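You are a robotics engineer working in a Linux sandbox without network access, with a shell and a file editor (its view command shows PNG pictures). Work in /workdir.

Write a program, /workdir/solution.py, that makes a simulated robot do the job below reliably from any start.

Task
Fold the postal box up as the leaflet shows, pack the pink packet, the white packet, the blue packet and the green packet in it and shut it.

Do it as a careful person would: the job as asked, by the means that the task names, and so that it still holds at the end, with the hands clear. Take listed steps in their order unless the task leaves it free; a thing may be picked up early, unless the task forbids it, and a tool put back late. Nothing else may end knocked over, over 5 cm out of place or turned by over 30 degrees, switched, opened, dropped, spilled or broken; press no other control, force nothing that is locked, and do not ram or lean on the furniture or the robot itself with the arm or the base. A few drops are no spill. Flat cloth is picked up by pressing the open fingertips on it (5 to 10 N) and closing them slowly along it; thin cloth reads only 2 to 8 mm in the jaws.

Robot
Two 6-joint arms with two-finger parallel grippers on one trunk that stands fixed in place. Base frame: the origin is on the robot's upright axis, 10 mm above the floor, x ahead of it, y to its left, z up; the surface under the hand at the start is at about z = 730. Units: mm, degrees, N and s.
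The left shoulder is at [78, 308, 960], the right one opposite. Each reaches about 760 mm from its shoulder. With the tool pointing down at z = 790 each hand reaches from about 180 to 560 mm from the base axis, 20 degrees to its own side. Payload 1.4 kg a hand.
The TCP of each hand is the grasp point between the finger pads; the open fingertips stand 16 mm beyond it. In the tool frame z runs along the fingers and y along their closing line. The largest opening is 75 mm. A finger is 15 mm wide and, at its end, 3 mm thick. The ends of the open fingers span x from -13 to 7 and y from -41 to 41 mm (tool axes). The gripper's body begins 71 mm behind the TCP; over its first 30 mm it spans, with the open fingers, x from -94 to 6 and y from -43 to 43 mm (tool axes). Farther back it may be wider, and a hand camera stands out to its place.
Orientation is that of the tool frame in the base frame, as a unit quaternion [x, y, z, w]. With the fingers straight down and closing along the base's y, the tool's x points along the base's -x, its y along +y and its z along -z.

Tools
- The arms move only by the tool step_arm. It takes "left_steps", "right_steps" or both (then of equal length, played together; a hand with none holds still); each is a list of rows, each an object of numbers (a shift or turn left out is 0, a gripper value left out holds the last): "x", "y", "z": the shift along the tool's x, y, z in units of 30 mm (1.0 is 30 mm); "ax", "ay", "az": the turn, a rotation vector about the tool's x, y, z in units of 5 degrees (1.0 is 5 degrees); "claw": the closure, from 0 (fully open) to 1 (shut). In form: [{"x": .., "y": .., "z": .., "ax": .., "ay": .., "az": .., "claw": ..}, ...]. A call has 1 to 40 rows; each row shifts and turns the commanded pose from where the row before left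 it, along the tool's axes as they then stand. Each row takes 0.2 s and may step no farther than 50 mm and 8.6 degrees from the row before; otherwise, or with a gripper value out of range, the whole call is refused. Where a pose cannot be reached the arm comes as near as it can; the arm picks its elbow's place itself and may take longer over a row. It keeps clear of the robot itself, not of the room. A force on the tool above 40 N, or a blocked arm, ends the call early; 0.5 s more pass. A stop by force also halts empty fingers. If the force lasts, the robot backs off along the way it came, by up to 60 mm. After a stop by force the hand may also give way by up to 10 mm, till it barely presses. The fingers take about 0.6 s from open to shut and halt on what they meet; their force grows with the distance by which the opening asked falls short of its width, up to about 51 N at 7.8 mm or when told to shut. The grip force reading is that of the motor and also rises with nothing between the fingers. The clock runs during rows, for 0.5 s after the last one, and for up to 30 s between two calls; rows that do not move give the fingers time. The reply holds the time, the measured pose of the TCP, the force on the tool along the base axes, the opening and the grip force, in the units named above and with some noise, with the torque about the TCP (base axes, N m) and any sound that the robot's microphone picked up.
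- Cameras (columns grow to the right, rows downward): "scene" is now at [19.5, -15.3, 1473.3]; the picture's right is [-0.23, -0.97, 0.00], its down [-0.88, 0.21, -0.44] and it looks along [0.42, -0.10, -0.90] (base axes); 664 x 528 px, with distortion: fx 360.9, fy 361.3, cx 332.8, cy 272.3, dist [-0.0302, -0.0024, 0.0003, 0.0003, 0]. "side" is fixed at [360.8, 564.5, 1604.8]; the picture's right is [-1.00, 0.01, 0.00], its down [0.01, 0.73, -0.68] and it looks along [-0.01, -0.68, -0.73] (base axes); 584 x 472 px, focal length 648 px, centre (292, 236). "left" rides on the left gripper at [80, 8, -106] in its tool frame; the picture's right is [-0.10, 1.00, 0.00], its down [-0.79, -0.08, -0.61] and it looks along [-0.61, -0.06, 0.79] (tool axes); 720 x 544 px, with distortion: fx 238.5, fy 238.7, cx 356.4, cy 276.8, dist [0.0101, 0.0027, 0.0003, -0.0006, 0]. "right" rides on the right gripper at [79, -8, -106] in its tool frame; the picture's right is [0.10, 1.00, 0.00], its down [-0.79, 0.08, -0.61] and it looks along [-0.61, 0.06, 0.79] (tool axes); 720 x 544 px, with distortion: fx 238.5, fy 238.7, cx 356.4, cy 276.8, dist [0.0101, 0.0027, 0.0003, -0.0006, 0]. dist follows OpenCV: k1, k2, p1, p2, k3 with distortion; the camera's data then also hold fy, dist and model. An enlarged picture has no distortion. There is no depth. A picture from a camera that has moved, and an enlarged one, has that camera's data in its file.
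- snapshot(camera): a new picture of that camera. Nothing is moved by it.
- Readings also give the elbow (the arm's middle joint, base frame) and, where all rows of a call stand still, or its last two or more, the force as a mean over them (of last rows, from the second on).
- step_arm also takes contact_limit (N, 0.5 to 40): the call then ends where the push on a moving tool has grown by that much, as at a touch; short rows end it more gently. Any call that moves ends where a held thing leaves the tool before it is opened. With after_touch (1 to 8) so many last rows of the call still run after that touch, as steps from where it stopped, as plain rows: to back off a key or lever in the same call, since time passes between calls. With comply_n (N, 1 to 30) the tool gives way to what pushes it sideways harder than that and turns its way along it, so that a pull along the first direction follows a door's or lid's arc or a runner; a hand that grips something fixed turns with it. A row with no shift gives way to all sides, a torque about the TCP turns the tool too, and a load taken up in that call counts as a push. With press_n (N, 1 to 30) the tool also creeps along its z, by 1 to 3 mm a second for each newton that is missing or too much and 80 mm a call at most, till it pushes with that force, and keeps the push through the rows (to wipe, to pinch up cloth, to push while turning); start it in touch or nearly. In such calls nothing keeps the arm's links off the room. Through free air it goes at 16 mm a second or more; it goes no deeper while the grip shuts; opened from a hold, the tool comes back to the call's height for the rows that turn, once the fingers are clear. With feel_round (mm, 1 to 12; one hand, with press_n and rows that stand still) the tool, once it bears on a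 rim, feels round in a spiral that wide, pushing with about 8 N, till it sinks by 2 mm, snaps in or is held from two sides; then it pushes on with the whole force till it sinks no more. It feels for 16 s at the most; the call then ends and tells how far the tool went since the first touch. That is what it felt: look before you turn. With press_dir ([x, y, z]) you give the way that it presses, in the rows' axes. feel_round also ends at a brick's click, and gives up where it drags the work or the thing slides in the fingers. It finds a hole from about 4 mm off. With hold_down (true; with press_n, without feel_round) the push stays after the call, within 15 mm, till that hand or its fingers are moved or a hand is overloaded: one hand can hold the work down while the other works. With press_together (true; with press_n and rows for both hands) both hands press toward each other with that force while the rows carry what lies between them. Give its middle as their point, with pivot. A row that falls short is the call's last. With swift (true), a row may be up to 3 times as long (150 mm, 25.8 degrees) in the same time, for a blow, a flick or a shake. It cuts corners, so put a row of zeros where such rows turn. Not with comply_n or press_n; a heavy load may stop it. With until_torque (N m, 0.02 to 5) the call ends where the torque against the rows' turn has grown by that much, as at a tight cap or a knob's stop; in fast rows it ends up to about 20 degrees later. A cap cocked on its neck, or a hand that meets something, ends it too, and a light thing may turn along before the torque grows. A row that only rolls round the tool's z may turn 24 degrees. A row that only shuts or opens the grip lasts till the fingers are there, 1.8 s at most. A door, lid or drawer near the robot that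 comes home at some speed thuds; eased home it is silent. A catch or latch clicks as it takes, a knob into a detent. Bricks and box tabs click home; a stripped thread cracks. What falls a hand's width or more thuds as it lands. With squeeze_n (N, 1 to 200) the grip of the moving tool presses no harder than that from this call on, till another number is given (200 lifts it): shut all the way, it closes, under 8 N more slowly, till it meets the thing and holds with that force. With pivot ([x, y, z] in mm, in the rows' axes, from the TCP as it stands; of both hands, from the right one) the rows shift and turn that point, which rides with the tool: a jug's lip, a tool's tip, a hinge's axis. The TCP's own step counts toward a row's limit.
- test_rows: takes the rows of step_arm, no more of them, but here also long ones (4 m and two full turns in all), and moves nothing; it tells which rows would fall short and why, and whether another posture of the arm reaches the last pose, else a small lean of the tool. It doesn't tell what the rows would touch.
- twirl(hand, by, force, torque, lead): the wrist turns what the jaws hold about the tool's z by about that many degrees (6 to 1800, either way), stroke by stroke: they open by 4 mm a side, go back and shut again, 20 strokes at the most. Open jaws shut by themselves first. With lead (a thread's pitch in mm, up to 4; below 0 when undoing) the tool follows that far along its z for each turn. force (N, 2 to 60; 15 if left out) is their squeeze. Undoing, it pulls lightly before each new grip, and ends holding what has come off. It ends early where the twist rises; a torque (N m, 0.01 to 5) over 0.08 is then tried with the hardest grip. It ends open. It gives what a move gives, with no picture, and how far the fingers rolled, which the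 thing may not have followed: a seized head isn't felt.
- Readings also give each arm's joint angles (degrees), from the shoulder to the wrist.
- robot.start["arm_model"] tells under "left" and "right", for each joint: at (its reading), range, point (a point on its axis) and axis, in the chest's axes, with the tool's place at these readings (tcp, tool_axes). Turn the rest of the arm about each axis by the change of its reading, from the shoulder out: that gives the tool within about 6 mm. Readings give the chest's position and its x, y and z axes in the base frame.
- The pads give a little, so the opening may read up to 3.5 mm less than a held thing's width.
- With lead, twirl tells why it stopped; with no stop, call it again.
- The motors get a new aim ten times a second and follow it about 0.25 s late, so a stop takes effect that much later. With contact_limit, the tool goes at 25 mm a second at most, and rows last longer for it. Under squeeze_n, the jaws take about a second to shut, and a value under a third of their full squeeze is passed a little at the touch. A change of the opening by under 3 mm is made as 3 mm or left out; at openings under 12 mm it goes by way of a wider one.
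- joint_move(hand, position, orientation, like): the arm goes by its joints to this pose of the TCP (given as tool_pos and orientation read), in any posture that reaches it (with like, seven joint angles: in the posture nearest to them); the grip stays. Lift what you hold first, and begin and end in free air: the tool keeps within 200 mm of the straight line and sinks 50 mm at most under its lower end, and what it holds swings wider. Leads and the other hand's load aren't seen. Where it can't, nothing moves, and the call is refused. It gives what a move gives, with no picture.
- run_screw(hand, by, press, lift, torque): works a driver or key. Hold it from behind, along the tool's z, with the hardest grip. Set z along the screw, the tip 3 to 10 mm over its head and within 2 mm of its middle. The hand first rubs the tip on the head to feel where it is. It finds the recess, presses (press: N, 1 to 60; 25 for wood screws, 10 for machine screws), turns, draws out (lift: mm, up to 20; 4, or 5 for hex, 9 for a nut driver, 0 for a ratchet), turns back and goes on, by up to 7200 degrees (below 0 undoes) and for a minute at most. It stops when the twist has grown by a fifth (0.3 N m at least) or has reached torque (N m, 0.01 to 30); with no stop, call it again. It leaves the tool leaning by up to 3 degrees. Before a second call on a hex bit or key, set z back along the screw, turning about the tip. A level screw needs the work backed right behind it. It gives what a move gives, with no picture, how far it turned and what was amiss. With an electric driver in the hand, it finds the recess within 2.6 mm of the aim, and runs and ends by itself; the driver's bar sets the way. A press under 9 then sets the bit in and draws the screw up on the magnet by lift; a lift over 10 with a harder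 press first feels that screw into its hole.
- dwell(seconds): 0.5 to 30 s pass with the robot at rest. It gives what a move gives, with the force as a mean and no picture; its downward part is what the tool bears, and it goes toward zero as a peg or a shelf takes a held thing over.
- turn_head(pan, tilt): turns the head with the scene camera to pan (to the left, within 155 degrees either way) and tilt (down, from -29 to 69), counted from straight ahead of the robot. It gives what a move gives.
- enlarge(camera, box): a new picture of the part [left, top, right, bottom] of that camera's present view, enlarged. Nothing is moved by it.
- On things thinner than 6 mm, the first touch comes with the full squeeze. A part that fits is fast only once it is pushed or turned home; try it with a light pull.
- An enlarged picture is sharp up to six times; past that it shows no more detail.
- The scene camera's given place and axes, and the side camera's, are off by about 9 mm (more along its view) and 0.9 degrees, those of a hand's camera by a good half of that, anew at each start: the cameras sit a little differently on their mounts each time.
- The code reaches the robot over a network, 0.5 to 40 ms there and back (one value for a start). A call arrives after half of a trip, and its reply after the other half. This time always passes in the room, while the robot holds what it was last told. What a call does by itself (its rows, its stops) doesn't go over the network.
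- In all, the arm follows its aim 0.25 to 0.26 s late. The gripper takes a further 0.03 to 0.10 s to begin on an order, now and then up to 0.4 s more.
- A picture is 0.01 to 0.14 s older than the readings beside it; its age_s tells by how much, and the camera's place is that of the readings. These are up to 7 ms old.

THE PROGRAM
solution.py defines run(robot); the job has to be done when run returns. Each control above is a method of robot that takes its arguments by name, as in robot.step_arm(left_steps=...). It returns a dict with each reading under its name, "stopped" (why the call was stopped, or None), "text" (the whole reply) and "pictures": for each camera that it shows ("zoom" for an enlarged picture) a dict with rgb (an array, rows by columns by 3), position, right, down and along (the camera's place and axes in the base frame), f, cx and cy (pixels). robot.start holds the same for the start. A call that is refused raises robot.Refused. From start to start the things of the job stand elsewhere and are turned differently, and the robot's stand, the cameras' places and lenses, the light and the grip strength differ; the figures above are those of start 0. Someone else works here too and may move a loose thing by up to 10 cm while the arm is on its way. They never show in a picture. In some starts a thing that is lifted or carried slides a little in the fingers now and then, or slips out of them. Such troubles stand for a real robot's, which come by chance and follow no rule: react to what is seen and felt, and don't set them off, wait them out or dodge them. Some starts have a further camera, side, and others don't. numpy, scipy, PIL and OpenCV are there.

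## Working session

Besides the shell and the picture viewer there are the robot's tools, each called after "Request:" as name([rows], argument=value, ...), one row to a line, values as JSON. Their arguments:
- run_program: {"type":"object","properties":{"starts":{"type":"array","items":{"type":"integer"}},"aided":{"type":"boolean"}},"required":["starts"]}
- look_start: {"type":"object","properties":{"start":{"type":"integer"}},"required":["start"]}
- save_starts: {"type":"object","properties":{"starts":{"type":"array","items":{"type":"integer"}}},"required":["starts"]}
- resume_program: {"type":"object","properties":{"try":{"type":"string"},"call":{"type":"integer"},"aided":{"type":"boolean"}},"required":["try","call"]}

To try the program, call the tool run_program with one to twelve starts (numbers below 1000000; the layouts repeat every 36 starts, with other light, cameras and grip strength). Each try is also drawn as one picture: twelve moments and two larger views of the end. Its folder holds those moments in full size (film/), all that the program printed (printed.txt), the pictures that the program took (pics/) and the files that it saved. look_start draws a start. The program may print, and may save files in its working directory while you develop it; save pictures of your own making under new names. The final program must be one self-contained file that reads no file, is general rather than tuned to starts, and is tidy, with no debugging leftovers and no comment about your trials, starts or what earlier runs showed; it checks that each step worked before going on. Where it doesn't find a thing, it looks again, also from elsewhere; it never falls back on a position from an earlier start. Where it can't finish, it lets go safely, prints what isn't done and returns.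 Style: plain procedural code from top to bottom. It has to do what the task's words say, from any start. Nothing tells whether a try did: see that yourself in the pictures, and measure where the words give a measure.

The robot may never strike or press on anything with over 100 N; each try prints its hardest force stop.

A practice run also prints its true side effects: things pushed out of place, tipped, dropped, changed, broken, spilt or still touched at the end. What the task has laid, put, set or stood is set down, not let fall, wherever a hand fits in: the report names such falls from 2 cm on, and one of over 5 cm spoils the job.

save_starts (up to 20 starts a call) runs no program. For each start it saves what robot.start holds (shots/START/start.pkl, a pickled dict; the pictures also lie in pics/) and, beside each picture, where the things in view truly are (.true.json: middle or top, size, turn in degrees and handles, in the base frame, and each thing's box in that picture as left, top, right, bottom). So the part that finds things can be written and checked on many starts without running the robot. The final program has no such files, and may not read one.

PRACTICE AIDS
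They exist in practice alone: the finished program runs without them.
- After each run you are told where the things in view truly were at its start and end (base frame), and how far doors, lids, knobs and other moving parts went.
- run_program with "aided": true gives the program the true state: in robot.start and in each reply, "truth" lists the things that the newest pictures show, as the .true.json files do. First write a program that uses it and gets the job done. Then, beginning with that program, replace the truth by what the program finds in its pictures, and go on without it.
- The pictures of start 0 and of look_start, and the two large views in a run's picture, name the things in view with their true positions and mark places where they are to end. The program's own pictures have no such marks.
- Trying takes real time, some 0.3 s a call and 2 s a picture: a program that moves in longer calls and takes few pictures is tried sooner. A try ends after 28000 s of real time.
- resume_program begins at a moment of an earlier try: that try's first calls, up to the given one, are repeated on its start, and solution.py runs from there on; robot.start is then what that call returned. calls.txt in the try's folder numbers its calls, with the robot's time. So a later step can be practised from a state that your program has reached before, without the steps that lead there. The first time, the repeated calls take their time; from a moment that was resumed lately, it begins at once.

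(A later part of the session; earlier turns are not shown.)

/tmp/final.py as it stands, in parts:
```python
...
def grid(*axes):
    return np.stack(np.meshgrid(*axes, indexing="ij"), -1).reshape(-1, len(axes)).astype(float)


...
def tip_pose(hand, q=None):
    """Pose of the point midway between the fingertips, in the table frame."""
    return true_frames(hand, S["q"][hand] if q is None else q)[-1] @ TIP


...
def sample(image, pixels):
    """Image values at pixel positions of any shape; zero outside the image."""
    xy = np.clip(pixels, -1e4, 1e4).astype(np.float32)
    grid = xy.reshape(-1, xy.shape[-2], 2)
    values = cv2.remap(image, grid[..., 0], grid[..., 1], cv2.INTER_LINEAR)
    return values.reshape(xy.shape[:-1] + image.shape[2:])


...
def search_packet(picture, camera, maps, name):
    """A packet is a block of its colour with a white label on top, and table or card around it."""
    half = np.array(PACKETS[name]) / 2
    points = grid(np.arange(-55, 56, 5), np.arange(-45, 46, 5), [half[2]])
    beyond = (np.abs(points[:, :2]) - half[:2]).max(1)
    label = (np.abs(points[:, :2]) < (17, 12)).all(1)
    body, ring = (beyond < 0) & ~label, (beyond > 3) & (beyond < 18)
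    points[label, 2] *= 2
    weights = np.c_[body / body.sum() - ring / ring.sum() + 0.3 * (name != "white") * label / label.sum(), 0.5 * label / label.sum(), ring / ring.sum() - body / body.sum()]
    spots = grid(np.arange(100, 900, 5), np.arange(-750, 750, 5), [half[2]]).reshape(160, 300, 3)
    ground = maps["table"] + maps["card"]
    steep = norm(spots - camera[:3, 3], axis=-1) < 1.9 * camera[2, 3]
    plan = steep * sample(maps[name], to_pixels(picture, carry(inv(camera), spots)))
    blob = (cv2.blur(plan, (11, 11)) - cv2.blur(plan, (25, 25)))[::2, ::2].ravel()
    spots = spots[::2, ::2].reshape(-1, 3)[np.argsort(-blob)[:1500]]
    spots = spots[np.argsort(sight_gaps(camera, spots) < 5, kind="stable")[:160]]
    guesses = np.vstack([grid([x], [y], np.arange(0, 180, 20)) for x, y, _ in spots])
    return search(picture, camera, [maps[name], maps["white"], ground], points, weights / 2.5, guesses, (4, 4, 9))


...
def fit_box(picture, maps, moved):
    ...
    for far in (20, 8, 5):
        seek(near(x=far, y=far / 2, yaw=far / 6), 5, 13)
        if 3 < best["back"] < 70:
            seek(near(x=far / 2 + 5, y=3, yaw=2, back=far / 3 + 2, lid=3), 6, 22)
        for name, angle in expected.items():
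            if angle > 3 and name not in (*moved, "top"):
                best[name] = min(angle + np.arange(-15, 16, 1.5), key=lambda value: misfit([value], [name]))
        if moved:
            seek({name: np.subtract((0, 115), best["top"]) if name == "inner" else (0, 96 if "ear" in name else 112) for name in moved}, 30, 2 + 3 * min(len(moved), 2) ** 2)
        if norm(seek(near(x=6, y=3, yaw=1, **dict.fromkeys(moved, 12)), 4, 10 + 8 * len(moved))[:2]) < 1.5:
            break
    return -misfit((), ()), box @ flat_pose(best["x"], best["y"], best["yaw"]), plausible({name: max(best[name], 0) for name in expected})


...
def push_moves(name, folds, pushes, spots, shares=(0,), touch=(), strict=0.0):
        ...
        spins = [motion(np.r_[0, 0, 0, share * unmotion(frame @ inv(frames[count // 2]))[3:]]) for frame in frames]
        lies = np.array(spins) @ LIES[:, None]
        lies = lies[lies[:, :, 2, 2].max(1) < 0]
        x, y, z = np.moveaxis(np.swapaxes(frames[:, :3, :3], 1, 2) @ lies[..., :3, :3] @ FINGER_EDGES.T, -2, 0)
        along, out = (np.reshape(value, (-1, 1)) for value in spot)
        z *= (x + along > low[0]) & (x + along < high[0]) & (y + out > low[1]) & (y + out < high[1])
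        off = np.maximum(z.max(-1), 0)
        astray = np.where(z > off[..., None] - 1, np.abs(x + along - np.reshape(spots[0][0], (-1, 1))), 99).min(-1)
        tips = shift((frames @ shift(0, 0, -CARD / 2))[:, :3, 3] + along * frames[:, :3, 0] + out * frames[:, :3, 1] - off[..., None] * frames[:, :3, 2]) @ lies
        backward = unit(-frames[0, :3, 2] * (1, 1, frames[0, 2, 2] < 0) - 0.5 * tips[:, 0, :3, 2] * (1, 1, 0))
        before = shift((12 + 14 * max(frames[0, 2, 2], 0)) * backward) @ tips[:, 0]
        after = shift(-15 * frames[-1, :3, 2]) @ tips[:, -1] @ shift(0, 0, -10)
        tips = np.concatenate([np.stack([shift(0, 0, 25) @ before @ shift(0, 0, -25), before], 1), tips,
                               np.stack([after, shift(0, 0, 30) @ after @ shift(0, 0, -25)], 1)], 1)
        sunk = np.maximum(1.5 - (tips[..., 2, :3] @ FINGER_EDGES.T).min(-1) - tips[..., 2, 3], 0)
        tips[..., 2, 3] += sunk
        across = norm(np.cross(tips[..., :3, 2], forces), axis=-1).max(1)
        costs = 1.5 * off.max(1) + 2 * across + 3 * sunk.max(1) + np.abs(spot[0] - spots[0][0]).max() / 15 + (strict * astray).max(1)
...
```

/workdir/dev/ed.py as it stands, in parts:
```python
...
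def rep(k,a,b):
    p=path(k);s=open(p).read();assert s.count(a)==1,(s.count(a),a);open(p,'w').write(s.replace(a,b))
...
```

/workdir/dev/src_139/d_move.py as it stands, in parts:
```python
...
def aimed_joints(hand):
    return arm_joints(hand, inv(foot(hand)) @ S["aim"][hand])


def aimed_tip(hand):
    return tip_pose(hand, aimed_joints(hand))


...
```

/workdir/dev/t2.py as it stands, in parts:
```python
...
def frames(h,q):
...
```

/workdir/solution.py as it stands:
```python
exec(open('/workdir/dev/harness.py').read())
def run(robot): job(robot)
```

```bash
sed -n 1560,2075p /tmp/final.py
```

```text
def roll_front(move):
    """The hand leaves wide open, or the inner wall could wedge on its finger."""
    hand, hold, last = move["hand"], move["hold"], len(move["tips"]) - 5
    take_hold(hold)
    begin_move(move)
    down = go_through(move, 1, 1, 10)
    if down and last > 1:
        S["clicks"] = 0
        if down := bear_through(move, 2, 6) and bear_through(move, 7, last - 3, sinking=31):
            bear_through({**move, "lead": 0.0}, last - 2, last)
    for tries in range(4):
        if down and S["clicks"] < 2:
            if tries == 1 and "rail" in move:
                S["folds"].update(front=90, top=90, inner=90)
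                leave_hold(hold)
                take_hold(hold := move["rail"])
            seat_tabs(move, hold)
    slide(hand, tip_pose(hand))
    go_through(hold, 3, 3)
    set_jaws(hand, 75)
    slide(hand, S["box"] @ move["tips"][-1 - down:], 8)
    leave_hold(hold)


def hoist_moves(end):
    """Grip the standing flap and swing the lid with the back wall off the table, keeping both taut."""
    back, lid, flap = (S["folds"][name] for name in ("back", "lid", "flap"))
    backs = np.r_[back, np.linspace(back, end, 6), [0.35 * end] * 2]
    lids = np.maximum(lid, (0, 0, 5, 8, 10, 10, 10, 0, 0))
    moves = []
    for share in (0.6, 0.4, 0.25):
        flaps = np.r_[(flap - (1 - share) * (backs - back + lids - lid))[:-2], [flap + 4] * 2]
        folds = {"back": backs, "lid": lids, "flap": flaps}
        carried = crease_frame("flap", folds) @ inv(crease_frame("flap"))
        pulls = turn(1, backs + lids)[:, :3, :3] @ (-3.5, 0, 1.8) * np.c_[[0, 0, 0.6, 1, 1, 1, 1, 0, 0]]
        for hand, (grip, cost) in product(SIDE, wall_grips("flap", flap, (0, -30, 30), (-20, -5, 10, 25), 20)):
            tips = carried @ grip
            tips[[0, -1]] = tips[[0, -1]] @ shift(0, 0, -45)
            moves.append(make_move(hand, tips, 36, ("flap",), cost + 40 * (0.6 - share), pulls, folds=folds, squeeze=20))
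    return moves


def twist_moves(name, end):
    """Grip an ear from above and turn it in about its crease."""
    side, start = PANELS[name][0], S["folds"][name]
    folds = {name: np.r_[start, np.linspace(start, end, 6), [max(start, springs_back_to(end))] * 2],
             side: np.maximum(S["folds"][side], (0, 0, 83, 85, 85, 85, 85, 85, 85))}
    up = np.sign(crease_frame(name)[2, 0])
    frames = crease_frame(name, folds) @ turn(1, 90 * up) @ turn(2, 90)
    backs = shift(np.outer([-45, *[0] * 7, -45], (0, 0, 1)))
    return [make_move(hand, frames @ shift(out, 0, 3) @ pointing(heading, lean) @ backs, 30, (name, side), abs(lean) / 4 + 3 * (heading == 0),
                      folds=folds, squeeze=25)
            for hand, (heading, lean, out) in product(SIDE, ((180, 0, 42), (180, -15, 37), (180, -30, 40), (180, 15, 46),
                                                             (0, 0, 45), (0, -15, 49), (0, -30, 47)))]


def lead_panel(move):
    """Grip a panel, lead it through the move's poses, and ease it back before letting go."""
    hand = move["hand"]
    park(*SIDE)
    take_hold(move["hold"])
    begin_move(move)
    if led := go_through(move, 1, 1, 6) and bear_through(move, 1, 1):
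        set_jaws(hand, 0, squeeze_n=move["squeeze"])
        led = bear_through(move, 2, 6, jaws=0) and norm((tip_pose(hand) - S["box"] @ move["tips"][6])[:3, 3]) < 22
        go_through(move, 7, 7, 8, jaws=0)
    set_jaws(hand, move["widths"][-1])
    go_through(move, 8, 8, 8)
    leave_hold(move["hold"])
    return led


LID = ("table", "lid", "flap", "back", "front", "top", "inner")


def back_moves():
    """Push the lid from behind until the back wall stands upright."""
    back, lid = S["folds"]["back"], S["folds"]["lid"]
    folds = {"back": np.r_[np.linspace(back, 90, 8), 90], "lid": np.r_[lid, [8] * 7, 15]}
    return push_moves("lid", folds, np.r_[0, [1.5] * 8], [(0, 155), (-40, 155), (40, 155)], (0, 0.3), ("flap",))


def swing_moves():
    """Push the lid up from behind and on until it hangs over the box. A lid that is creased already is pushed
    low down, or it would bend on and set its wings against the back ears."""
    back, lid = S["folds"]["back"], S["folds"]["lid"]
    folds = {"back": np.r_[np.linspace(back, 90, 7), [90] * 7],
             "lid": np.maximum(lid + np.r_[0:7, [6] * 7], np.r_[0, [12] * 6, np.linspace(20, 62, 7)])}
    outs = np.interp(folds["back"] + folds["lid"], (75, 125), (155, 90)) if lid < 25 else np.interp(range(14), (5, 13), (22, 70))
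    return push_moves("lid", folds, np.r_[0, np.minimum(240 / outs[1:], 3)], [(0, outs), (-25, outs), (25, outs)], (0, 0.2), ("flap", "back"))


def tuck_moves():
    """One fingertip holds the lid down while the jaws close on the flap and bend it in behind the front wall. Opening them frees it.
    A lid that has been shut before would sink away from the other fingertip, so that finger's pad then leads the flap's edge.
    A step: the angles of lid and flap, that fingertip's place beyond and below the edge, the opening, and the push on the lid."""
    by_tip = [(50, 0, 10, -10, 75, 0), (61, 0, 10, -10, 75, 0), (67, 0, 9, -4, 75, 1.6), (63, 60, -3.5, -2, 69, 1.6),
              (61, 78, -2, -6, 63, 1.2), (60, 92, 0, -7, 58, 0.8), (61, 105, 2, -7, 58, 0.8), (66, 106, 2.5, -7.5, 58, 1)]
    by_pad = [(50, 0, 13, 0, 75, 0), (61, 0, 13, 4, 75, 0), (67, 0, 10, 7.5, 75, 1.4), (66, 52, -7, 7.5, 75, 1.2),
              (66, 72, -6.5, 7, 73, 1), (66, 90, -6.5, 6.5, 67, 1), (66, 108, -5, 5.5, 61.5, 1), (68, 110, 0, -1, 58, 1.2)]
    ending = [(72, 106, 3, -9, 58, 1.2), (77, 106, 4, -12, 58, 1.4), (81, 106, 5, -15.5, 58, 1.8), (82, 90, 13, -22, 75, 2.7),
              (84, 90, 17, -32, 75, 4), (87, 90, 21, -44, 75, 4), (89, 90, 24, -46, 75, 4), (89, 90, 24, -46, 75, 0), (60, 90, 32, -46, 75, 0)]
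    lid, flap, beyond, below, width, down = np.array((by_pad if S["folds"]["lid"] > 25 and S["folds"]["flap"] < 66 else by_tip) + ending).T
    flap = np.maximum(flap, S["folds"]["flap"])
    along, under = 174.4 + 40 * np.cos(np.radians(flap)) + beyond, 40 * np.sin(np.radians(flap)) + below
    frames = crease_frame("lid", {"back": 90, "lid": lid})
    slope = np.arcsin((under + CARD / 2) / width)
    middles = (frames @ np.c_[0 * lid, along - width / 2 * np.cos(slope), under - width / 2 * np.sin(slope), 1 + 0 * lid][..., None])[:, :3, 0]
    spans = shift(middles) @ turn(1, np.degrees(slope) - 90 + np.r_[68, 68, lid[2:-1], 90])
    forces = frames[:, :3, 2] * down[:, None] - frames[:, :3, 1] * (crease_moment("flap", flap) / 42 * (lid < 82))[:, None]
    return [make_move(hand, shift(0, side, 0) @ spans @ pointing(heading, lean), width, LID, abs(lean) / 3 + abs(side) / 5, forces,
                      folds={"back": 90 + 0 * lid, "lid": np.r_[62, 62, lid[2:-1], 90], "flap": flap}, slack=30)
            for hand, side, heading, lean in product(SIDE, (0, -25, 25), (90, -90), (-25, -12, 0, 12, 25))]


def of_hand(hand, moves):
    return [move for move in moves if move["hand"] == hand]


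def plan_shutting(swings, tucks):
    """The swing for one hand, and with it the tuck for the other, each with the spare hand as a backstop."""
    folds, plans = dict(S["folds"]), []
    for hand in SIDE:
        S["folds"].update(back=90, lid=62)
        tuck = choose(of_hand(OTHER[hand], tucks[0]), tucks[1])
        S["folds"].update(folds)
        swing = tuck and choose(of_hand(hand, swings[0]), swings[1], tuck["balls"][:3])
        if swing:
            plans.append({**swing, "tuck": tuck, "score": min(swing["score"], tuck["score"])})
    return best_found(plans)


def shut(swing):
    tuck, stop = swing["tuck"], swing["tuck"]["hold"]
    take_hold(swing["hold"])
    begin_move(swing)
    swung = go_through(swing, 1, 1, 10) and bear_through(swing, 2, 15)
    leave_hold(swing["hold"])
    if swung:
        S["folds"].update(back=90, lid=62)
        begin_move(tuck)
        bear_through({**tuck, "hold": None}, 1, 2)
    go_through(swing, 16, 17, 8)
    if swung:
        take_hold(stop)
        if bear_through(tuck, 3, 10):
            slide(stop["hand"], tip_pose(stop["hand"]))
            bear_through({**tuck, "hold": None, "lead": 0.0}, 11, 14)
            go_through(tuck, 15, 16, 5)
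            S["folds"].update(lid=90, flap=88)
        else:
            set_jaws(tuck["hand"], 75)
            slide(tuck["hand"], S["box"] @ shift([(40, 0, 35), (45, 0, 100)]) @ tuck["tips"][5], 4)
        leave_hold(stop)


# ---------------------------------------------------------------- the packets

def is_packed(name):
    return (np.abs((inv(S["box"]) @ S["packets"][name])[:2, 3]) < (85, 100)).all()


def from_packets(points, but):
    """How far points lie from the nearest packet other than the one named."""
    balls = np.insert(np.reshape(points, (-1, 3)) * (1, 1, 0), 3, 0, 1)
    blocks = work_blocks()
    gaps = [block_gaps(balls, *blocks[name]) for name in S["packets"] if name != but]
    return np.min([np.full(len(balls), 999), *gaps], 0).reshape(np.shape(points)[:-1])


def free_slots(name):
    """Places in the box for a packet, clear of the others and of where the wings and the flap will go."""
    for places in (grid((-46, 24), (-44, 44), [90]), grid((-55, -38, 15, 32), (-52, -35, 35, 52), [90]),
                   grid((-40, -10, 20), (-60, -30, 0, 30, 60), (0, 90))):
        slots = flat_pose(*places.T)
        gaps = from_packets(carry(S["box"] @ slots, grid(np.linspace(-36, 36, 5), (-23, 0, 23), [0])), name).min(1)
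        if gaps.max() > 5:
            break
    return slots[gaps >= min(gaps.max(), 5)]


@cache
def packet_grips(name, offs):
    """Ways to take a packet by its long sides, cheapest first: the fingertips' poses on it as they come down and once
    the jaws have squared it, and the costs. To reach farther, a leaning hand may take it offs mm from its middle."""
    half, grips = np.array(PACKETS[name]) / 2, []
    stances = [*product((-28, -14, 0, 15, 28), [0]), *product((-42, -48, -52), offs)]
    for heading, (lean, off), roll, skew in product((0, 180), stances, (0, -12, 12), (0, -18, 18, -34, 34)):
        middle = turn(2, heading) @ shift(off, 0, 2.5 + max(0.55 * abs(roll), -42 - lean))
        lie = shift(lean / 10, 0, 0) @ turn(0, roll) @ pointing(0, lean)
        takes = shift(grid([0], np.arange(-10, 11), [0])) @ middle @ turn(2, skew) @ lie
        gaps = block_gaps(placed(takes, finger_balls(75)), shift(0, 0, half[2]), half).min(1)
        if gaps.max() > 5 and off + abs(skew) / 3 < 31 and middle[2, 3] < half[2]:
            cost = abs(lean + 5) / 4 + abs(roll) * 13 / half[2] + 0.6 * abs(skew) + off + 2 * max(12 - gaps.max(), 0)
            grips.append((takes[gaps.argmax()], middle @ lie, cost))
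    return [np.array(column) for column in zip(*sorted(grips, key=lambda grip: grip[2]))]


def carry_moves(name, goals, offs=(0, 14, 24), hands=tuple(SIDE)):
    """Take a packet and set it down at one of the goals (box frame)."""
    takes, grips, costs = packet_grips(name, offs)
    start, width = inv(S["box"]) @ S["packets"][name], PACKETS[name][1]
    lifts = shift(np.outer((45, 0, 14, 70, 0, 0, 70), (0, 0, 1)))
    return [make_move(hand, lifts @ np.array([start @ takes[i]] * 3 + [goal @ flip @ grips[i]] * 4),
                      (75, 75, width, width, width, width + 14, width + 14), ("table", "floor", name), costs[i], goal=goal, name=name)
            for hand in hands for i in np.flatnonzero(joint_room(tip_joints(hand, S["packets"][name] @ takes)) > 2)[:70]
            for goal, flip in product(goals, turn(2, (0, 180)))]


def take_moves(name):
    return [make_move(move["hand"], move["tips"][:3], 75, move["touch"], move["cost"]) for move in carry_moves(name, [EYE])[::2]]


def can_take(name):
    """For either hand, whether it can take the packet where it lies."""
    moves = take_moves(name)
    return [choose(of_hand(hand, moves)) is not None for hand in SIDE]


def low_way(move, berth):
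    """Joint angles that carry the gripped packet to its goal, round things rather than over them, or None.
    The way runs through a grid of detours, heights and steps along the direct line. The raised lid gets that berth,
    and the packet counts as hanging 16 mm too low, since it may slide in the fingers."""
    hand, half = move["hand"], np.array(PACKETS[move["name"]]) / 2
    load = placed(inv(move["tips"][4]) @ move["goal"], np.insert(grid((-1, -0.3, 0.3, 1), (-1, 0, 1), [0]) * (half - 9) - (0, 0, 5), 3, 11, 1))
    tips = tip_pose(hand, joint_line(move["path"][1], move["path"][4], 1.8))
    tips[:, 2, 3] = np.linspace(*tips[[0, -1], 2, 3], len(tips))
    detours, heights = np.arange(-100, 261, 20), np.array([14, 28, 44, 62, 76, 95, 120, 150, 180, 210, 240])
    inward = unit((foot(hand) - tips)[:, :3, 3] * (1, 1, 0))
    poses = np.array([shift(detour * inward + np.outer(heights, (0, 0, 1))[:, None]) @ tips for detour in detours])
    qs = tip_joints(hand, poses)
    blocks = {name: (pose, size + berth * (pose[2, 3] > 58)) for name, (pose, size) in work_blocks().items()}
    spare = np.array([spare_room(np.concatenate([robot_balls(hand, q, 2 * half[1]), placed(pose, load)], -2), blocks, ("table", "floor"))
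                      for q, pose in zip(qs, poses)])
    direct = list(detours).index(0)
    spare[direct, :4, [0, -1]] = np.maximum(spare[direct, :4, [0, -1]], 15)
    costs = np.where((joint_room(qs) > 0) & (spare > 3), 500 + np.c_[heights] ** 2 + 100 * np.maximum(25 - spare, 0) ** 2, 1e9)
    totals, beside = np.full(costs.shape, 1e9), ndimage.generate_binary_structure(3, 1)
    totals[direct, 0, -1] = 0
    for _ in range(3 * sum(costs.shape)):
        totals = np.minimum(totals, costs + ndimage.minimum_filter(totals, footprint=beside))
    way = [(direct, 0, 0)]
    while 0 < totals[way[-1]] < 1e9:
        way.append(min(map(tuple, np.clip(np.argwhere(beside) + way[-1], 1, costs.shape) - 1), key=totals.item))
    return [qs[cell] for cell in way] if len(way) > 1 else None


def lies_there(move):
    """Go to the move's first pose, and tell by the hand's camera whether the packet still lies where it did.
    Two cameras that keep differing are granted more and more."""
    hand, name = move["hand"], move["name"]
    park(OTHER[hand])
    begin_move(move)
    before = S["packets"][name]
    missed = spot_packets(hand, [name], 0.3)
    x, y, yaw = flat_numbers(inv(before) @ S["packets"][name])
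    off = 35 if missed else max(np.hypot(x, y), 46 * abs(np.sin(np.radians(yaw))))
    S["doubts"] = 0 if off < 16 + 10 * S["doubts"] else S["doubts"] + 1
    return S["doubts"] == 0


def carry_packet(move):
    """Where the grip fails or the packet slips out, the hand comes away empty and the next look tells the rest."""
    hand, name = move["hand"], move["name"]

    def holding():
        return abs(S["width"][hand] - PACKETS[name][1]) < 12

    if not lies_there(move):
        return
    go_through(move, 1, 1, 8)
    set_jaws(hand, 0, squeeze_n=16)
    if holding():
        start = S["packets"].pop(name)
        way = first_found(low_way(move, berth) for berth in (20, 9, 0))
        if way is None:
            S["packets"][name] = start
            S["shunned"].append((hand, move["path"][4]))
        elif follow(hand, joint_path([S["q"][hand], *way], 2), carrying=True) and holding():
            slide(hand, S["box"] @ move["tips"][4], 5, carrying=True)
            S["packets"][name] = S["box"] @ move["goal"]
    set_jaws(hand, max(move["widths"][5], S["width"][hand] + 8))
    slide(hand, shift(0, 0, max(78 - tip_pose(hand)[2, 3], 5)) @ tip_pose(hand))


def first_contacts(packet, half, tips, way):
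    """How far the shut fingers go along way from each of those poses until they meet the packet,
    and by how much their push then misses its middle."""
    points, way = carry(inv(packet) @ tips, FINGER_EDGES), way @ packet[:3, :3]
    bounds = np.array([-half - points, half - points]) / (way + 1e-9)
    enter, leave = bounds.min(0).max(-1), bounds.max(0).min(-1)
    enter[enter > leave] = np.inf
    return enter.min(1), np.abs(np.cross(points[np.arange(len(tips)), enter.argmin(1)], way)[:, 2])


def draw_moves(name):
    """Hook the shut fingertips over a packet's far edge and draw it toward an arm."""
    packet, half = work_blocks()[name]
    middle = np.r_[packet[:2, 3], max(2 * half[2] - 15, 7)]
    rim = outline_at(S["box"])[0] * (1, 1, 0)
    edges = carry(LIES, FINGER_EDGES)
    lowest = edges[np.arange(len(LIES)), edges[..., 2].argmin(1)]
    lies = (shift(-lowest * (0, 0, 1)) @ LIES)[norm(lowest, axis=1) < 10]
    moves = []
    for hand, swerve in product(SIDE, range(-75, 76, 15)):
        out = (middle - foot(hand)[:3, 3]) * (1, 1, 0)
        away = carry(turn(2, swerve), unit(out))
        face = max(np.vstack([packet[:3, :2].T, -packet[:3, :2].T]), key=away.dot)
        tips = np.vstack([shift(middle + np.cross(away, (0, 0, aside))) @ lies for aside in (0, -10, 10, -20, 20)])
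        tips = tips[joint_room(tip_joints(hand, shift(25 * away) @ tips)) > 2][:300]
        meets, misses = first_contacts(packet, half, tips, -away)
        tips, meets, misses = (values[np.isfinite(meets) & (misses < 12)] for values in (tips, meets, misses))
        costs = 20 * (1 + tips[:, 2, 2]) + 15 * np.abs(np.cross(away, tips[:, :3, 2])[:, 2]) + 1.5 * misses + 20 * norm(face - away)
        for far in (90, 50):
            way = middle - np.outer(np.linspace(0, far, 7), away)
            gaps = np.min([read_map("clear", way), read_map("table", way), from_packets(way, name), cdist(way * (1, 1, 0), rim).min(1)], 0)
            if norm(out) > 350 and gaps.min() >= min(gaps[0] - 4, 42):
                gain = min(far * unit(out) @ unit(face + away), max(norm(out) - 540, 0)) / 2 + min(gaps[-1], 75) / 2
                steps = way[[0, 0, 0, 1, 2, 3, 4, 5, 6, 6]] - middle + np.outer([50, 22, *[0] * 7, 50], (0, 0, 1)) + np.outer([0, 9, 9, *[0] * 6, 25], away)
                moves += [make_move(hand, inv(S["box"]) @ shift(steps - meet * away) @ tip, 0, ("table", name), cost + 50 - gain, name=name)
                          for tip, meet, cost in zip(tips, meets, costs)]
    return moves


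def draw_packet(move):
    if lies_there(move):
        bear_through(move, 1, 8)
        go_through(move, 9, 9, 8)


# ---------------------------------------------------------------- making room

# Both arms reach round a box that stands about here, midway between them and across the way they face.
HANDY = np.array([430.0, 10.0, 78.0])


def outline_at(boxes):
    """Points along the edges of the box's panels, for each of those box poses."""
    return carry(np.reshape(boxes, (-1, 4, 4)), (pose_stack(EYE, S["folds"])[EDGE_PANEL] @ EDGES)[::5, :3, 3])


def standing_room(boxes):
    """Millimetres that the box has to spare at each pose: from other things, the robot and the table's edge."""
    points = outline_at(boxes)
    from_trunk = np.where(points[..., 2] > 25, points[..., 0] - 175, np.abs(points[..., :2]).max(-1) - 95)
    gaps = np.minimum(read_map("clear", points) - 18, from_trunk)
    return np.minimum(gaps.min(1), read_map("table", carry(boxes, [(0, 0, 0), (-70, 0, 0)])).min(1) - 65)


def way_to(goal):
    """Box poses from here to goal: along the straight line, or bowed to one side where that lacks room."""
    line = np.array([S["box"]] + between(S["box"], goal, 25, 5))
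    bulge = np.outer(np.sin(np.linspace(0, np.pi, len(line))), (0, 1, 0))
    return max((line @ shift(bow * bulge) for bow in (0, 25, -25, 50)), key=lambda way: min(standing_room(way[1:]).min(), 0))


def swept_to(goal):
    """Balls for the room that the box takes on its way to goal."""
    way = way_to(goal)[1:]
    inner = carry(way, grid((-200, -130, -60, 0, 60), (-60, 0, 60), [0]))
    radii = np.r_[np.minimum(7 * np.arange(1, len(way)), 14), 24]
    return np.insert(np.concatenate([outline_at(way), inner], 1), 3, np.c_[radii], 2).reshape(-1, 4)


def packets_in_way(balls):
    blocks = work_blocks()
    return [name for name in S["packets"] if not is_packed(name) and block_gaps(balls, *blocks[name]).min() < 0]


def free_spots(name, balls):
    """Spots on the table for a packet that are clear of the balls, and what each costs either hand."""
    spots = S["spots"][from_packets(S["spots"], name) > 62]
    handy = np.interp(cdist(spots, swept_to(flat_pose(*HANDY))[::3, :3]).min(1), (50, 170, 400), (20, -5, 10))
    handy += norm(spots - S["packets"][name][:3, 3], axis=1) / 50
    costs = []
    for hand in SIDE:
        ways = (foot(hand)[:3, 3] - spots) * (1, 1, 0)
        arm = np.insert(spots + [share * ways + (0, 0, z) for share, z in ((0, 60), (0, 150), (0.2, 280), (0.5, 330))], 3, 0, -1)
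        cramped = np.interp(np.min([block_gaps(arm, *block) for block in S["obstacles"]], (0, 1)), (40, 130), (60, 0))
        costs.append(handy + cramped + np.interp(norm(ways, axis=1), (200, 300, 560, 660, 680), (40, 0, 0, 25, 99)))
    costs = np.array(costs)
    spots, costs = spots[costs.min(0) < 70], costs[:, costs.min(0) < 70]
    free = ball_gaps(np.insert(spots, 3, 45, 1), balls[balls[:, 2] - balls[:, 3] < 45]) > 0
    return spots[free], costs[:, free]


def aside_move(name, balls):
    """The best way to put a packet down clear of the balls."""
    spots, all_costs = free_spots(name, balls)
    for _ in range(3):
        moves = []
        for (hand, costs), _ in product(zip(SIDE, all_costs), range(4)):
            if (costs < 70).any():
                i = costs.argmin()
                x, y = spots[i, :2] - foot(hand)[:2, 3]
                place = inv(S["box"]) @ flat_pose(*spots[i, :2], np.degrees(np.arctan2(y, x)))
                moves += [{**move, "cost": move["cost"] + costs[i]} for move in carry_moves(name, [place], hands=[hand])]
                costs[norm(spots - spots[i], axis=1) < 60] = np.inf
        if move := choose(moves):
            return move
    return None


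def fetch_move(name):
    """The best way to lay a packet somewhere else beside the box."""
    return aside_move(name, np.vstack([swept_to(S["box"]), S["packets"][name][:, 3]]))


def shift_box(pose):
    """Note that the box, with what is packed in it, now stands at pose."""
    S["packets"] = {name: pose @ inv(S["box"]) @ own if is_packed(name) else own for name, own in S["packets"].items()}
    S["box"] = pose


def rate_place(plan, goal, needed, takers):
    """How well plan() would do with the box at goal, and the room that has to be cleared of packets for it.
    As a last resort the box shoves a packet aside that no hand can move."""
    here, packets, swept = S["box"], S["packets"], swept_to(goal)
    best, shoved = (-99, swept), set(packets_in_way(swept)) - {needed}
    for gone in () if needed in packets_in_way(swept - (0, 0, 0, 12)) else (set(packets), shoved):
        S["packets"] = {name: pose for name, pose in packets.items() if name not in gone or name == needed or is_packed(name)}
        shift_box(goal)
        move = plan()
        S["box"], S["packets"] = here, packets
        if not move:
            break
        balls = np.vstack([swept, move["balls"].reshape(-1, 4) + (0, 0, 0, 12)])
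        blocking = gone & set(packets_in_way(balls)) - {needed}
        stuck = {name for name in blocking if (free_spots(name, balls)[1][takers[name]] < 60).any(0).sum() < 30 * len(blocking) - 22}
        if stuck <= shoved:
            best = max(best, (min(move["score"], 50) - 8 * len(blocking) - 20 * len(stuck), balls), key=lambda option: option[0])
        if blocking == shoved:
            break
    return best


def standing_walls():
    return [name for name in ("left side", "right side", "front") if S["folds"][name] > 52]


def out_of_sight(boxes):
    """A cost for box poses at which the scene camera cannot see all four ears."""
    corners = carry(boxes, grid((-140, 140), (-110, 110), [0]))
    return np.interp(HIDDEN_UP_TO - corners[..., 0].min(-1), (-10, 50), (0, 30))


def best_place(plan, needed):
    """The rating of the box pose at which plan() does best, that pose, and the room to clear for it.
    Poses are tried far apart at first, and then round the best so far."""
    places = HANDY + grid(np.arange(-120, 161, 20), np.arange(-220, 161, 20), np.arange(-48, 25, 6))
    places = np.vstack([flat_numbers(S["box"]), places[(standing_room(flat_pose(*places.T)) > 0) & bool(standing_walls())]])
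    boxes, scaled = flat_pose(*places.T), places * (1, 0.6, 3)
    corners = read_map("table", carry(boxes, grid((-90, 90), (-105, 105), [0]))).min(1)
    costs = 0.15 * np.maximum(10 - corners, 0) + 0.04 * norm(scaled - HANDY * (1, 0.6, 3), axis=1) + out_of_sight(boxes)
    crowding = sum(cdist(carry(boxes, [(40, 0, 0)])[:, 0], [pose[:3, 3]])[:, 0] < 190 for pose in S["packets"].values())
    takers = {name: can_take(name) for name in S["packets"] if not is_packed(name)}
    ratings, rooms, untried = {}, {}, np.full(len(places), 200.0)
    while len(ratings) < 70 and untried.max() > 0 and max(ratings.values(), default=0) < 42 - len(ratings) / 4:
        best = max(ratings, key=ratings.get, default=0)
        near_best = len(ratings) % 20 > 11 and ratings[best] > -50
        pull = 3 * costs + 12 * crowding + near_best * norm(scaled - scaled[best], axis=1) * 0.9
        i = np.where(untried > 0, untried - pull, -np.inf).argmax() if ratings else 0
        room = standing_room(way_to(boxes[i]))
        untried[i] = 0
        if (squeeze := max(min(room[0], 0) - room.min(), 0)) < 11:
            untried = np.minimum(untried, norm(scaled - scaled[i], axis=1))
            rating, rooms[i] = rate_place(plan, boxes[i], needed, takers)
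            ratings[i] = rating - costs[i] - 2 * squeeze - 4 * (i > 0)
    best = max(ratings, key=ratings.get)
    return ratings[best] + costs[0], boxes[best], rooms[best]


def clear_room(balls, needed):
    for _ in range(10):
        look_at_packets()
        names = [name for name in packets_in_way(balls) if name != needed]
        if move := first_found(aside_move(name, balls) for name in names):
            carry_packet(move)
        elif move := first_found(choose(draw_moves(name)) for name in names if not any(can_take(name))):
            draw_packet(move)
        else:
            break


def move_box(goal):
    """Tow the box to goal by one of its standing walls, if need be in stages."""
    for _ in range(4):
        way = inv(S["box"]) @ way_to(goal)
        if norm(flat_numbers(way[-1]) * (1, 1, 3)) < 12:
            break
        move = first_found(choose(tow_moves(standing_walls(), way[1:int(share * len(way)) + 2])) for share in (1, 0.6, 0.3))
        if move:
            tow(move)
            look(move["name"])


def try_arrange(plan, fair=25, needed=None):
    """The move that plan() chooses, if any. Where it finds none that rates fair, the box is first given a better place,
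    and packets other than the one needed are set aside."""
    move = plan()
    for _ in range(3):
        if move and move["score"] - out_of_sight(S["box"]) * (len(standing_walls()) > 1) > fair:
            break
        rating, goal, room = best_place(plan, needed)
        if rating < (move["score"] - 6 if move else min(fair - 40, -50)):
            break
        clear_room(room, needed)
        move_box(goal)
        move, fair = plan(), min(fair, rating - 10)
    return move


def arrange(plan, fair=25):
    if move := try_arrange(plan, fair):
```

```bash
cd /workdir; grep -n "log(\|truth\|S.get\|TODO\|pickle\|open(" /tmp/final.py; awk 'length>150' /tmp/final.py | wc -l; awk 'length>150 {print NR": "length}' /tmp/final.py; python3 -m pyflakes /tmp/final.py 2>&1 | head; cat dev/build.py; cat /tmp/dry26.txt
```

```text
334:    logs = np.log(np.dstack([rgb[..., :2] / rgb[..., 1:], rgb[..., 1]]))
399:    logs = cv2.GaussianBlur(np.log(picture["rgb"].astype(np.float32) + 12), (0, 0), 0.8)
508:    S["clicks"] = S.get("clicks", 0) + reply["text"].count("click")
4
471: 172
1109: 173
1401: 160
1880: 156
python3.13: No module named pyflakes
# builds the self-contained program: python3 dev/build.py [out]
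import glob,re,sys
t='\n\n'.join(open(f).read() for f in sorted(glob.glob('/workdir/src/[a-z]_*.py')))
out=[l for l in t.split('\n') if not re.match(r'\s*(if .*: )?(log|rep|trace|spantrace|true_look|after_look|checkpoint)\(',l) and 'gather(' not in l]
t=re.sub(r'S\.get\("tries", (\d+)\)',r'\1','\n'.join(out))
t=t.replace('''    ok = np.isfinite(path).all() and follow(''','''    return np.isfinite(path).all() and follow(''').replace('\n    return ok\n','\n')
compile(t,'s','exec');open(sys.argv[1] if len(sys.argv)>1 else '/workdir/solution.py','w').write(t)
print(len(t.split('\n')),'lines',[w for w in ('truth','log(','here(','trace(') if re.search(r'(?<![\w.])'+re.escape(w),t)])
```

```bash
cd /workdir/dev; cat ed.py | head -30; cat > e_.py <<'EOF'
from ed import *
rep('c','''    grid = xy.reshape(-1, xy.shape[-2], 2)
    values = cv2.remap(image, grid[..., 0], grid[..., 1], cv2.INTER_LINEAR)''','''    rows = xy.reshape(-1, xy.shape[-2], 2)
    values = cv2.remap(image, rows[..., 0], rows[..., 1], cv2.INTER_LINEAR)''')
rep('c','''label / label.sum(), 0.5 * label / label.sum(), ring''','''label / label.sum(),
                    0.5 * label / label.sum(), ring''')
rep('f','''else 112) for name in moved}, 30,''','''else 112)
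                  for name in moved}, 30,''')
rep('h','''out * frames[:, :3, 1] - off[..., None] * frames[:, :3, 2]) @ lies''','''out * frames[:, :3, 1]
                     - off[..., None] * frames[:, :3, 2]) @ lies''')
rep('i','''                steps = way[[0, 0, 0, 1, 2, 3, 4, 5, 6, 6]] - middle + np.outer([50, 22, *[0] * 7, 50], (0, 0, 1)) + np.outer([0, 9, 9, *[0] * 6, 25], away)''',
'''                steps = (way[[0, 0, 0, 1, 2, 3, 4, 5, 6, 6]] - middle + np.outer([50, 22, *[0] * 7, 50], (0, 0, 1))
                         + np.outer([0, 9, 9, *[0] * 6, 25], away))''')
EOF
python3 e_.py; cd ..; python3 dev/build.py /tmp/final2.py; python3 - <<'EOF'
import ast,difflib,re
a,b=(ast.unparse(ast.parse(open(f).read())).split('\n') for f in('/tmp/final.py','/tmp/final2.py'))
print('\n'.join(difflib.unified_diff(a,b,n=0)))
t=open('/tmp/final2.py').read();tree=ast.parse(t)
names=[n.name for n in tree.body if isinstance(n,ast.FunctionDef)]+[x.id for n in tree.body if isinstance(n,ast.Assign) for x in ast.walk(n.targets[0]) if isinstance(x,ast.Name)]
print('unused',[n for n in names if len(re.findall(r'\b'+n+r'\b',t))<2], 'dups',[n for n in set(names) if names.count(n)>1])
EOF
sleep 400; cat /tmp/dry26.txt
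```

```text
# tiny edit helper: from ed import *; rep('h', old, new)
import glob
def path(k): return glob.glob(f'/workdir/src/{k}_*.py')[0] if len(k)==1 else k
def rep(k,a,b):
    p=path(k);s=open(p).read();assert s.count(a)==1,(s.count(a),a);open(p,'w').write(s.replace(a,b))
def put(k,name,text):
    "replace top-level def name (or append)"
    import re
    p=path(k);s=open(p).read();m=re.search(r'^def '+name+r'\(.*?(?=^\S|\Z)',s,re.S|re.M) if name else None
    text=text.strip('\n')
    if m: s=s[:m.start()]+(text+'\n\n\n' if text else '')+s[m.end():]
    else: assert not name,name;s=s.rstrip('\n')+'\n\n\n'+text
    open(p,'w').write(s.rstrip('\n')+'\n')
2330 lines []
--- 

+++ 

@@ -235,2 +235,2 @@

-    grid = xy.reshape(-1, xy.shape[-2], 2)
-    values = cv2.remap(image, grid[..., 0], grid[..., 1], cv2.INTER_LINEAR)
+    rows = xy.reshape(-1, xy.shape[-2], 2)
+    values = cv2.remap(image, rows[..., 0], rows[..., 1], cv2.INTER_LINEAR)
unused ['aimed_tip', 'run'] dups []
```

```bash
cd /workdir; grep -n "aimed_tip" src/*.py dev/harness.py | head; sleep 100; cat /tmp/dry26.txt; ps aux | grep dry.py | wc -l
```

```text
src/d_move.py:83:def aimed_tip(hand):
26 138 s place 10 tow 8 aside 1 draw 1 low push9 lead24 push35 | ok ['9']
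27 96 s place 10 tow 7 aside 3 draw 0 low push15 push24 lead26 | ok ['9']
28 171 s place 8 tow 8 aside 3 draw 0 low roll25 push27 shut39 | ok ['9']
29 221 s place 10 tow 8 aside 2 draw 0 low push16 lead26 push34 | ok ['9']
30 154 s place 7 tow 6 aside 3 draw 0 low lead24 roll24 push27 | ok ['9']
31 203 s place 9 tow 8 aside 1 draw 0 low push6 push11 lead26 | ok ['9']
1
```

```bash
cd /workdir/dev; if grep -q "def aimed_tip" ../src/d_move.py; then cat > e_.py <<'EOF'
from ed import *
rep('d','''def aimed_tip(hand):
    return tip_pose(hand, aimed_joints(hand))


''','')
EOF
python3 e_.py; fi; cd ..; grep -c aimed_tip src/*.py dev/harness.py; python3 dev/build.py; rm -rf dev/src_140; cp -r src dev/src_140; md5sum solution.py; ls runs | tail -3; sed -n 585,612p solution.py
```

```text
src/a_geometry.py:0
src/b_box.py:0
src/c_camera.py:0
src/d_move.py:0
src/e_room.py:0
src/f_start.py:0
src/h_fold.py:0
src/i_pack.py:0
src/j_arrange.py:0
src/k_job.py:0
dev/harness.py:0
2326 lines []
5439c9c554ae2ca648b7f6b740aed943  solution.py
139_start381
139_start382
139_start383
def force_lead(hand, q, force, spot=(0, 0, 0)):
    """How far the aims must lead joint angles q for the hand to push with force at that spot of it."""
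    tips = tip_pose(hand, q[:, None] + np.vstack([np.zeros(6), 0.01 * np.eye(6)]))
    places = tips[..., :3, 3] + (tips[..., :3, :3] * np.reshape(spot, (-1, 1, 1, 3))).sum(-1)
    levers = (places[:, 1:] - places[:, :1]) / np.radians(0.01) / 1000
    return (levers * np.reshape(force, (-1, 1, 3))).sum(-1) / STIFFNESS


def follow(hand, path, force=(0, 0, 0), spot=(0, 0, 0), lead=0.0, lowest=-np.inf, **options):
    """Take the joints along path, making up for friction, with the fingertips pushing with force.
    Where that aims them below lowest, they push down that much less."""
    path = np.asarray(path)
    change = np.diff(np.vstack([S["want"][hand], path]), axis=0)
    change[0] = path[0] - S["q"][hand]
    aims = path + TRAIL * np.tanh(change / 0.08) + force_lead(hand, path, force, spot) + lead
    if (below := lowest - tip_pose(hand, aims[-1])[2, 3]) > 0:
        easing = force_lead(hand, path, (0, 0, 5), spot)
        aims += easing * below / (tip_pose(hand, aims[-1] + easing[-1]) - tip_pose(hand, aims[-1]))[2, 3]
    if len(aims) == 1:
        aims = np.nan_to_num(np.linspace(aimed_joints(hand) - aims[0], 0, 4)[1:]) + aims
    S["want"][hand] = path[-1]
    done = play(hand, np.clip(aims, JOINT_LOW + 0.5, JOINT_HIGH - 0.5), **options)
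    if not done:
        S["want"][hand] = S["q"][hand]
    return done


def slide(hand, tips, step=10.0, force=(0, 0, 0), **options):
```

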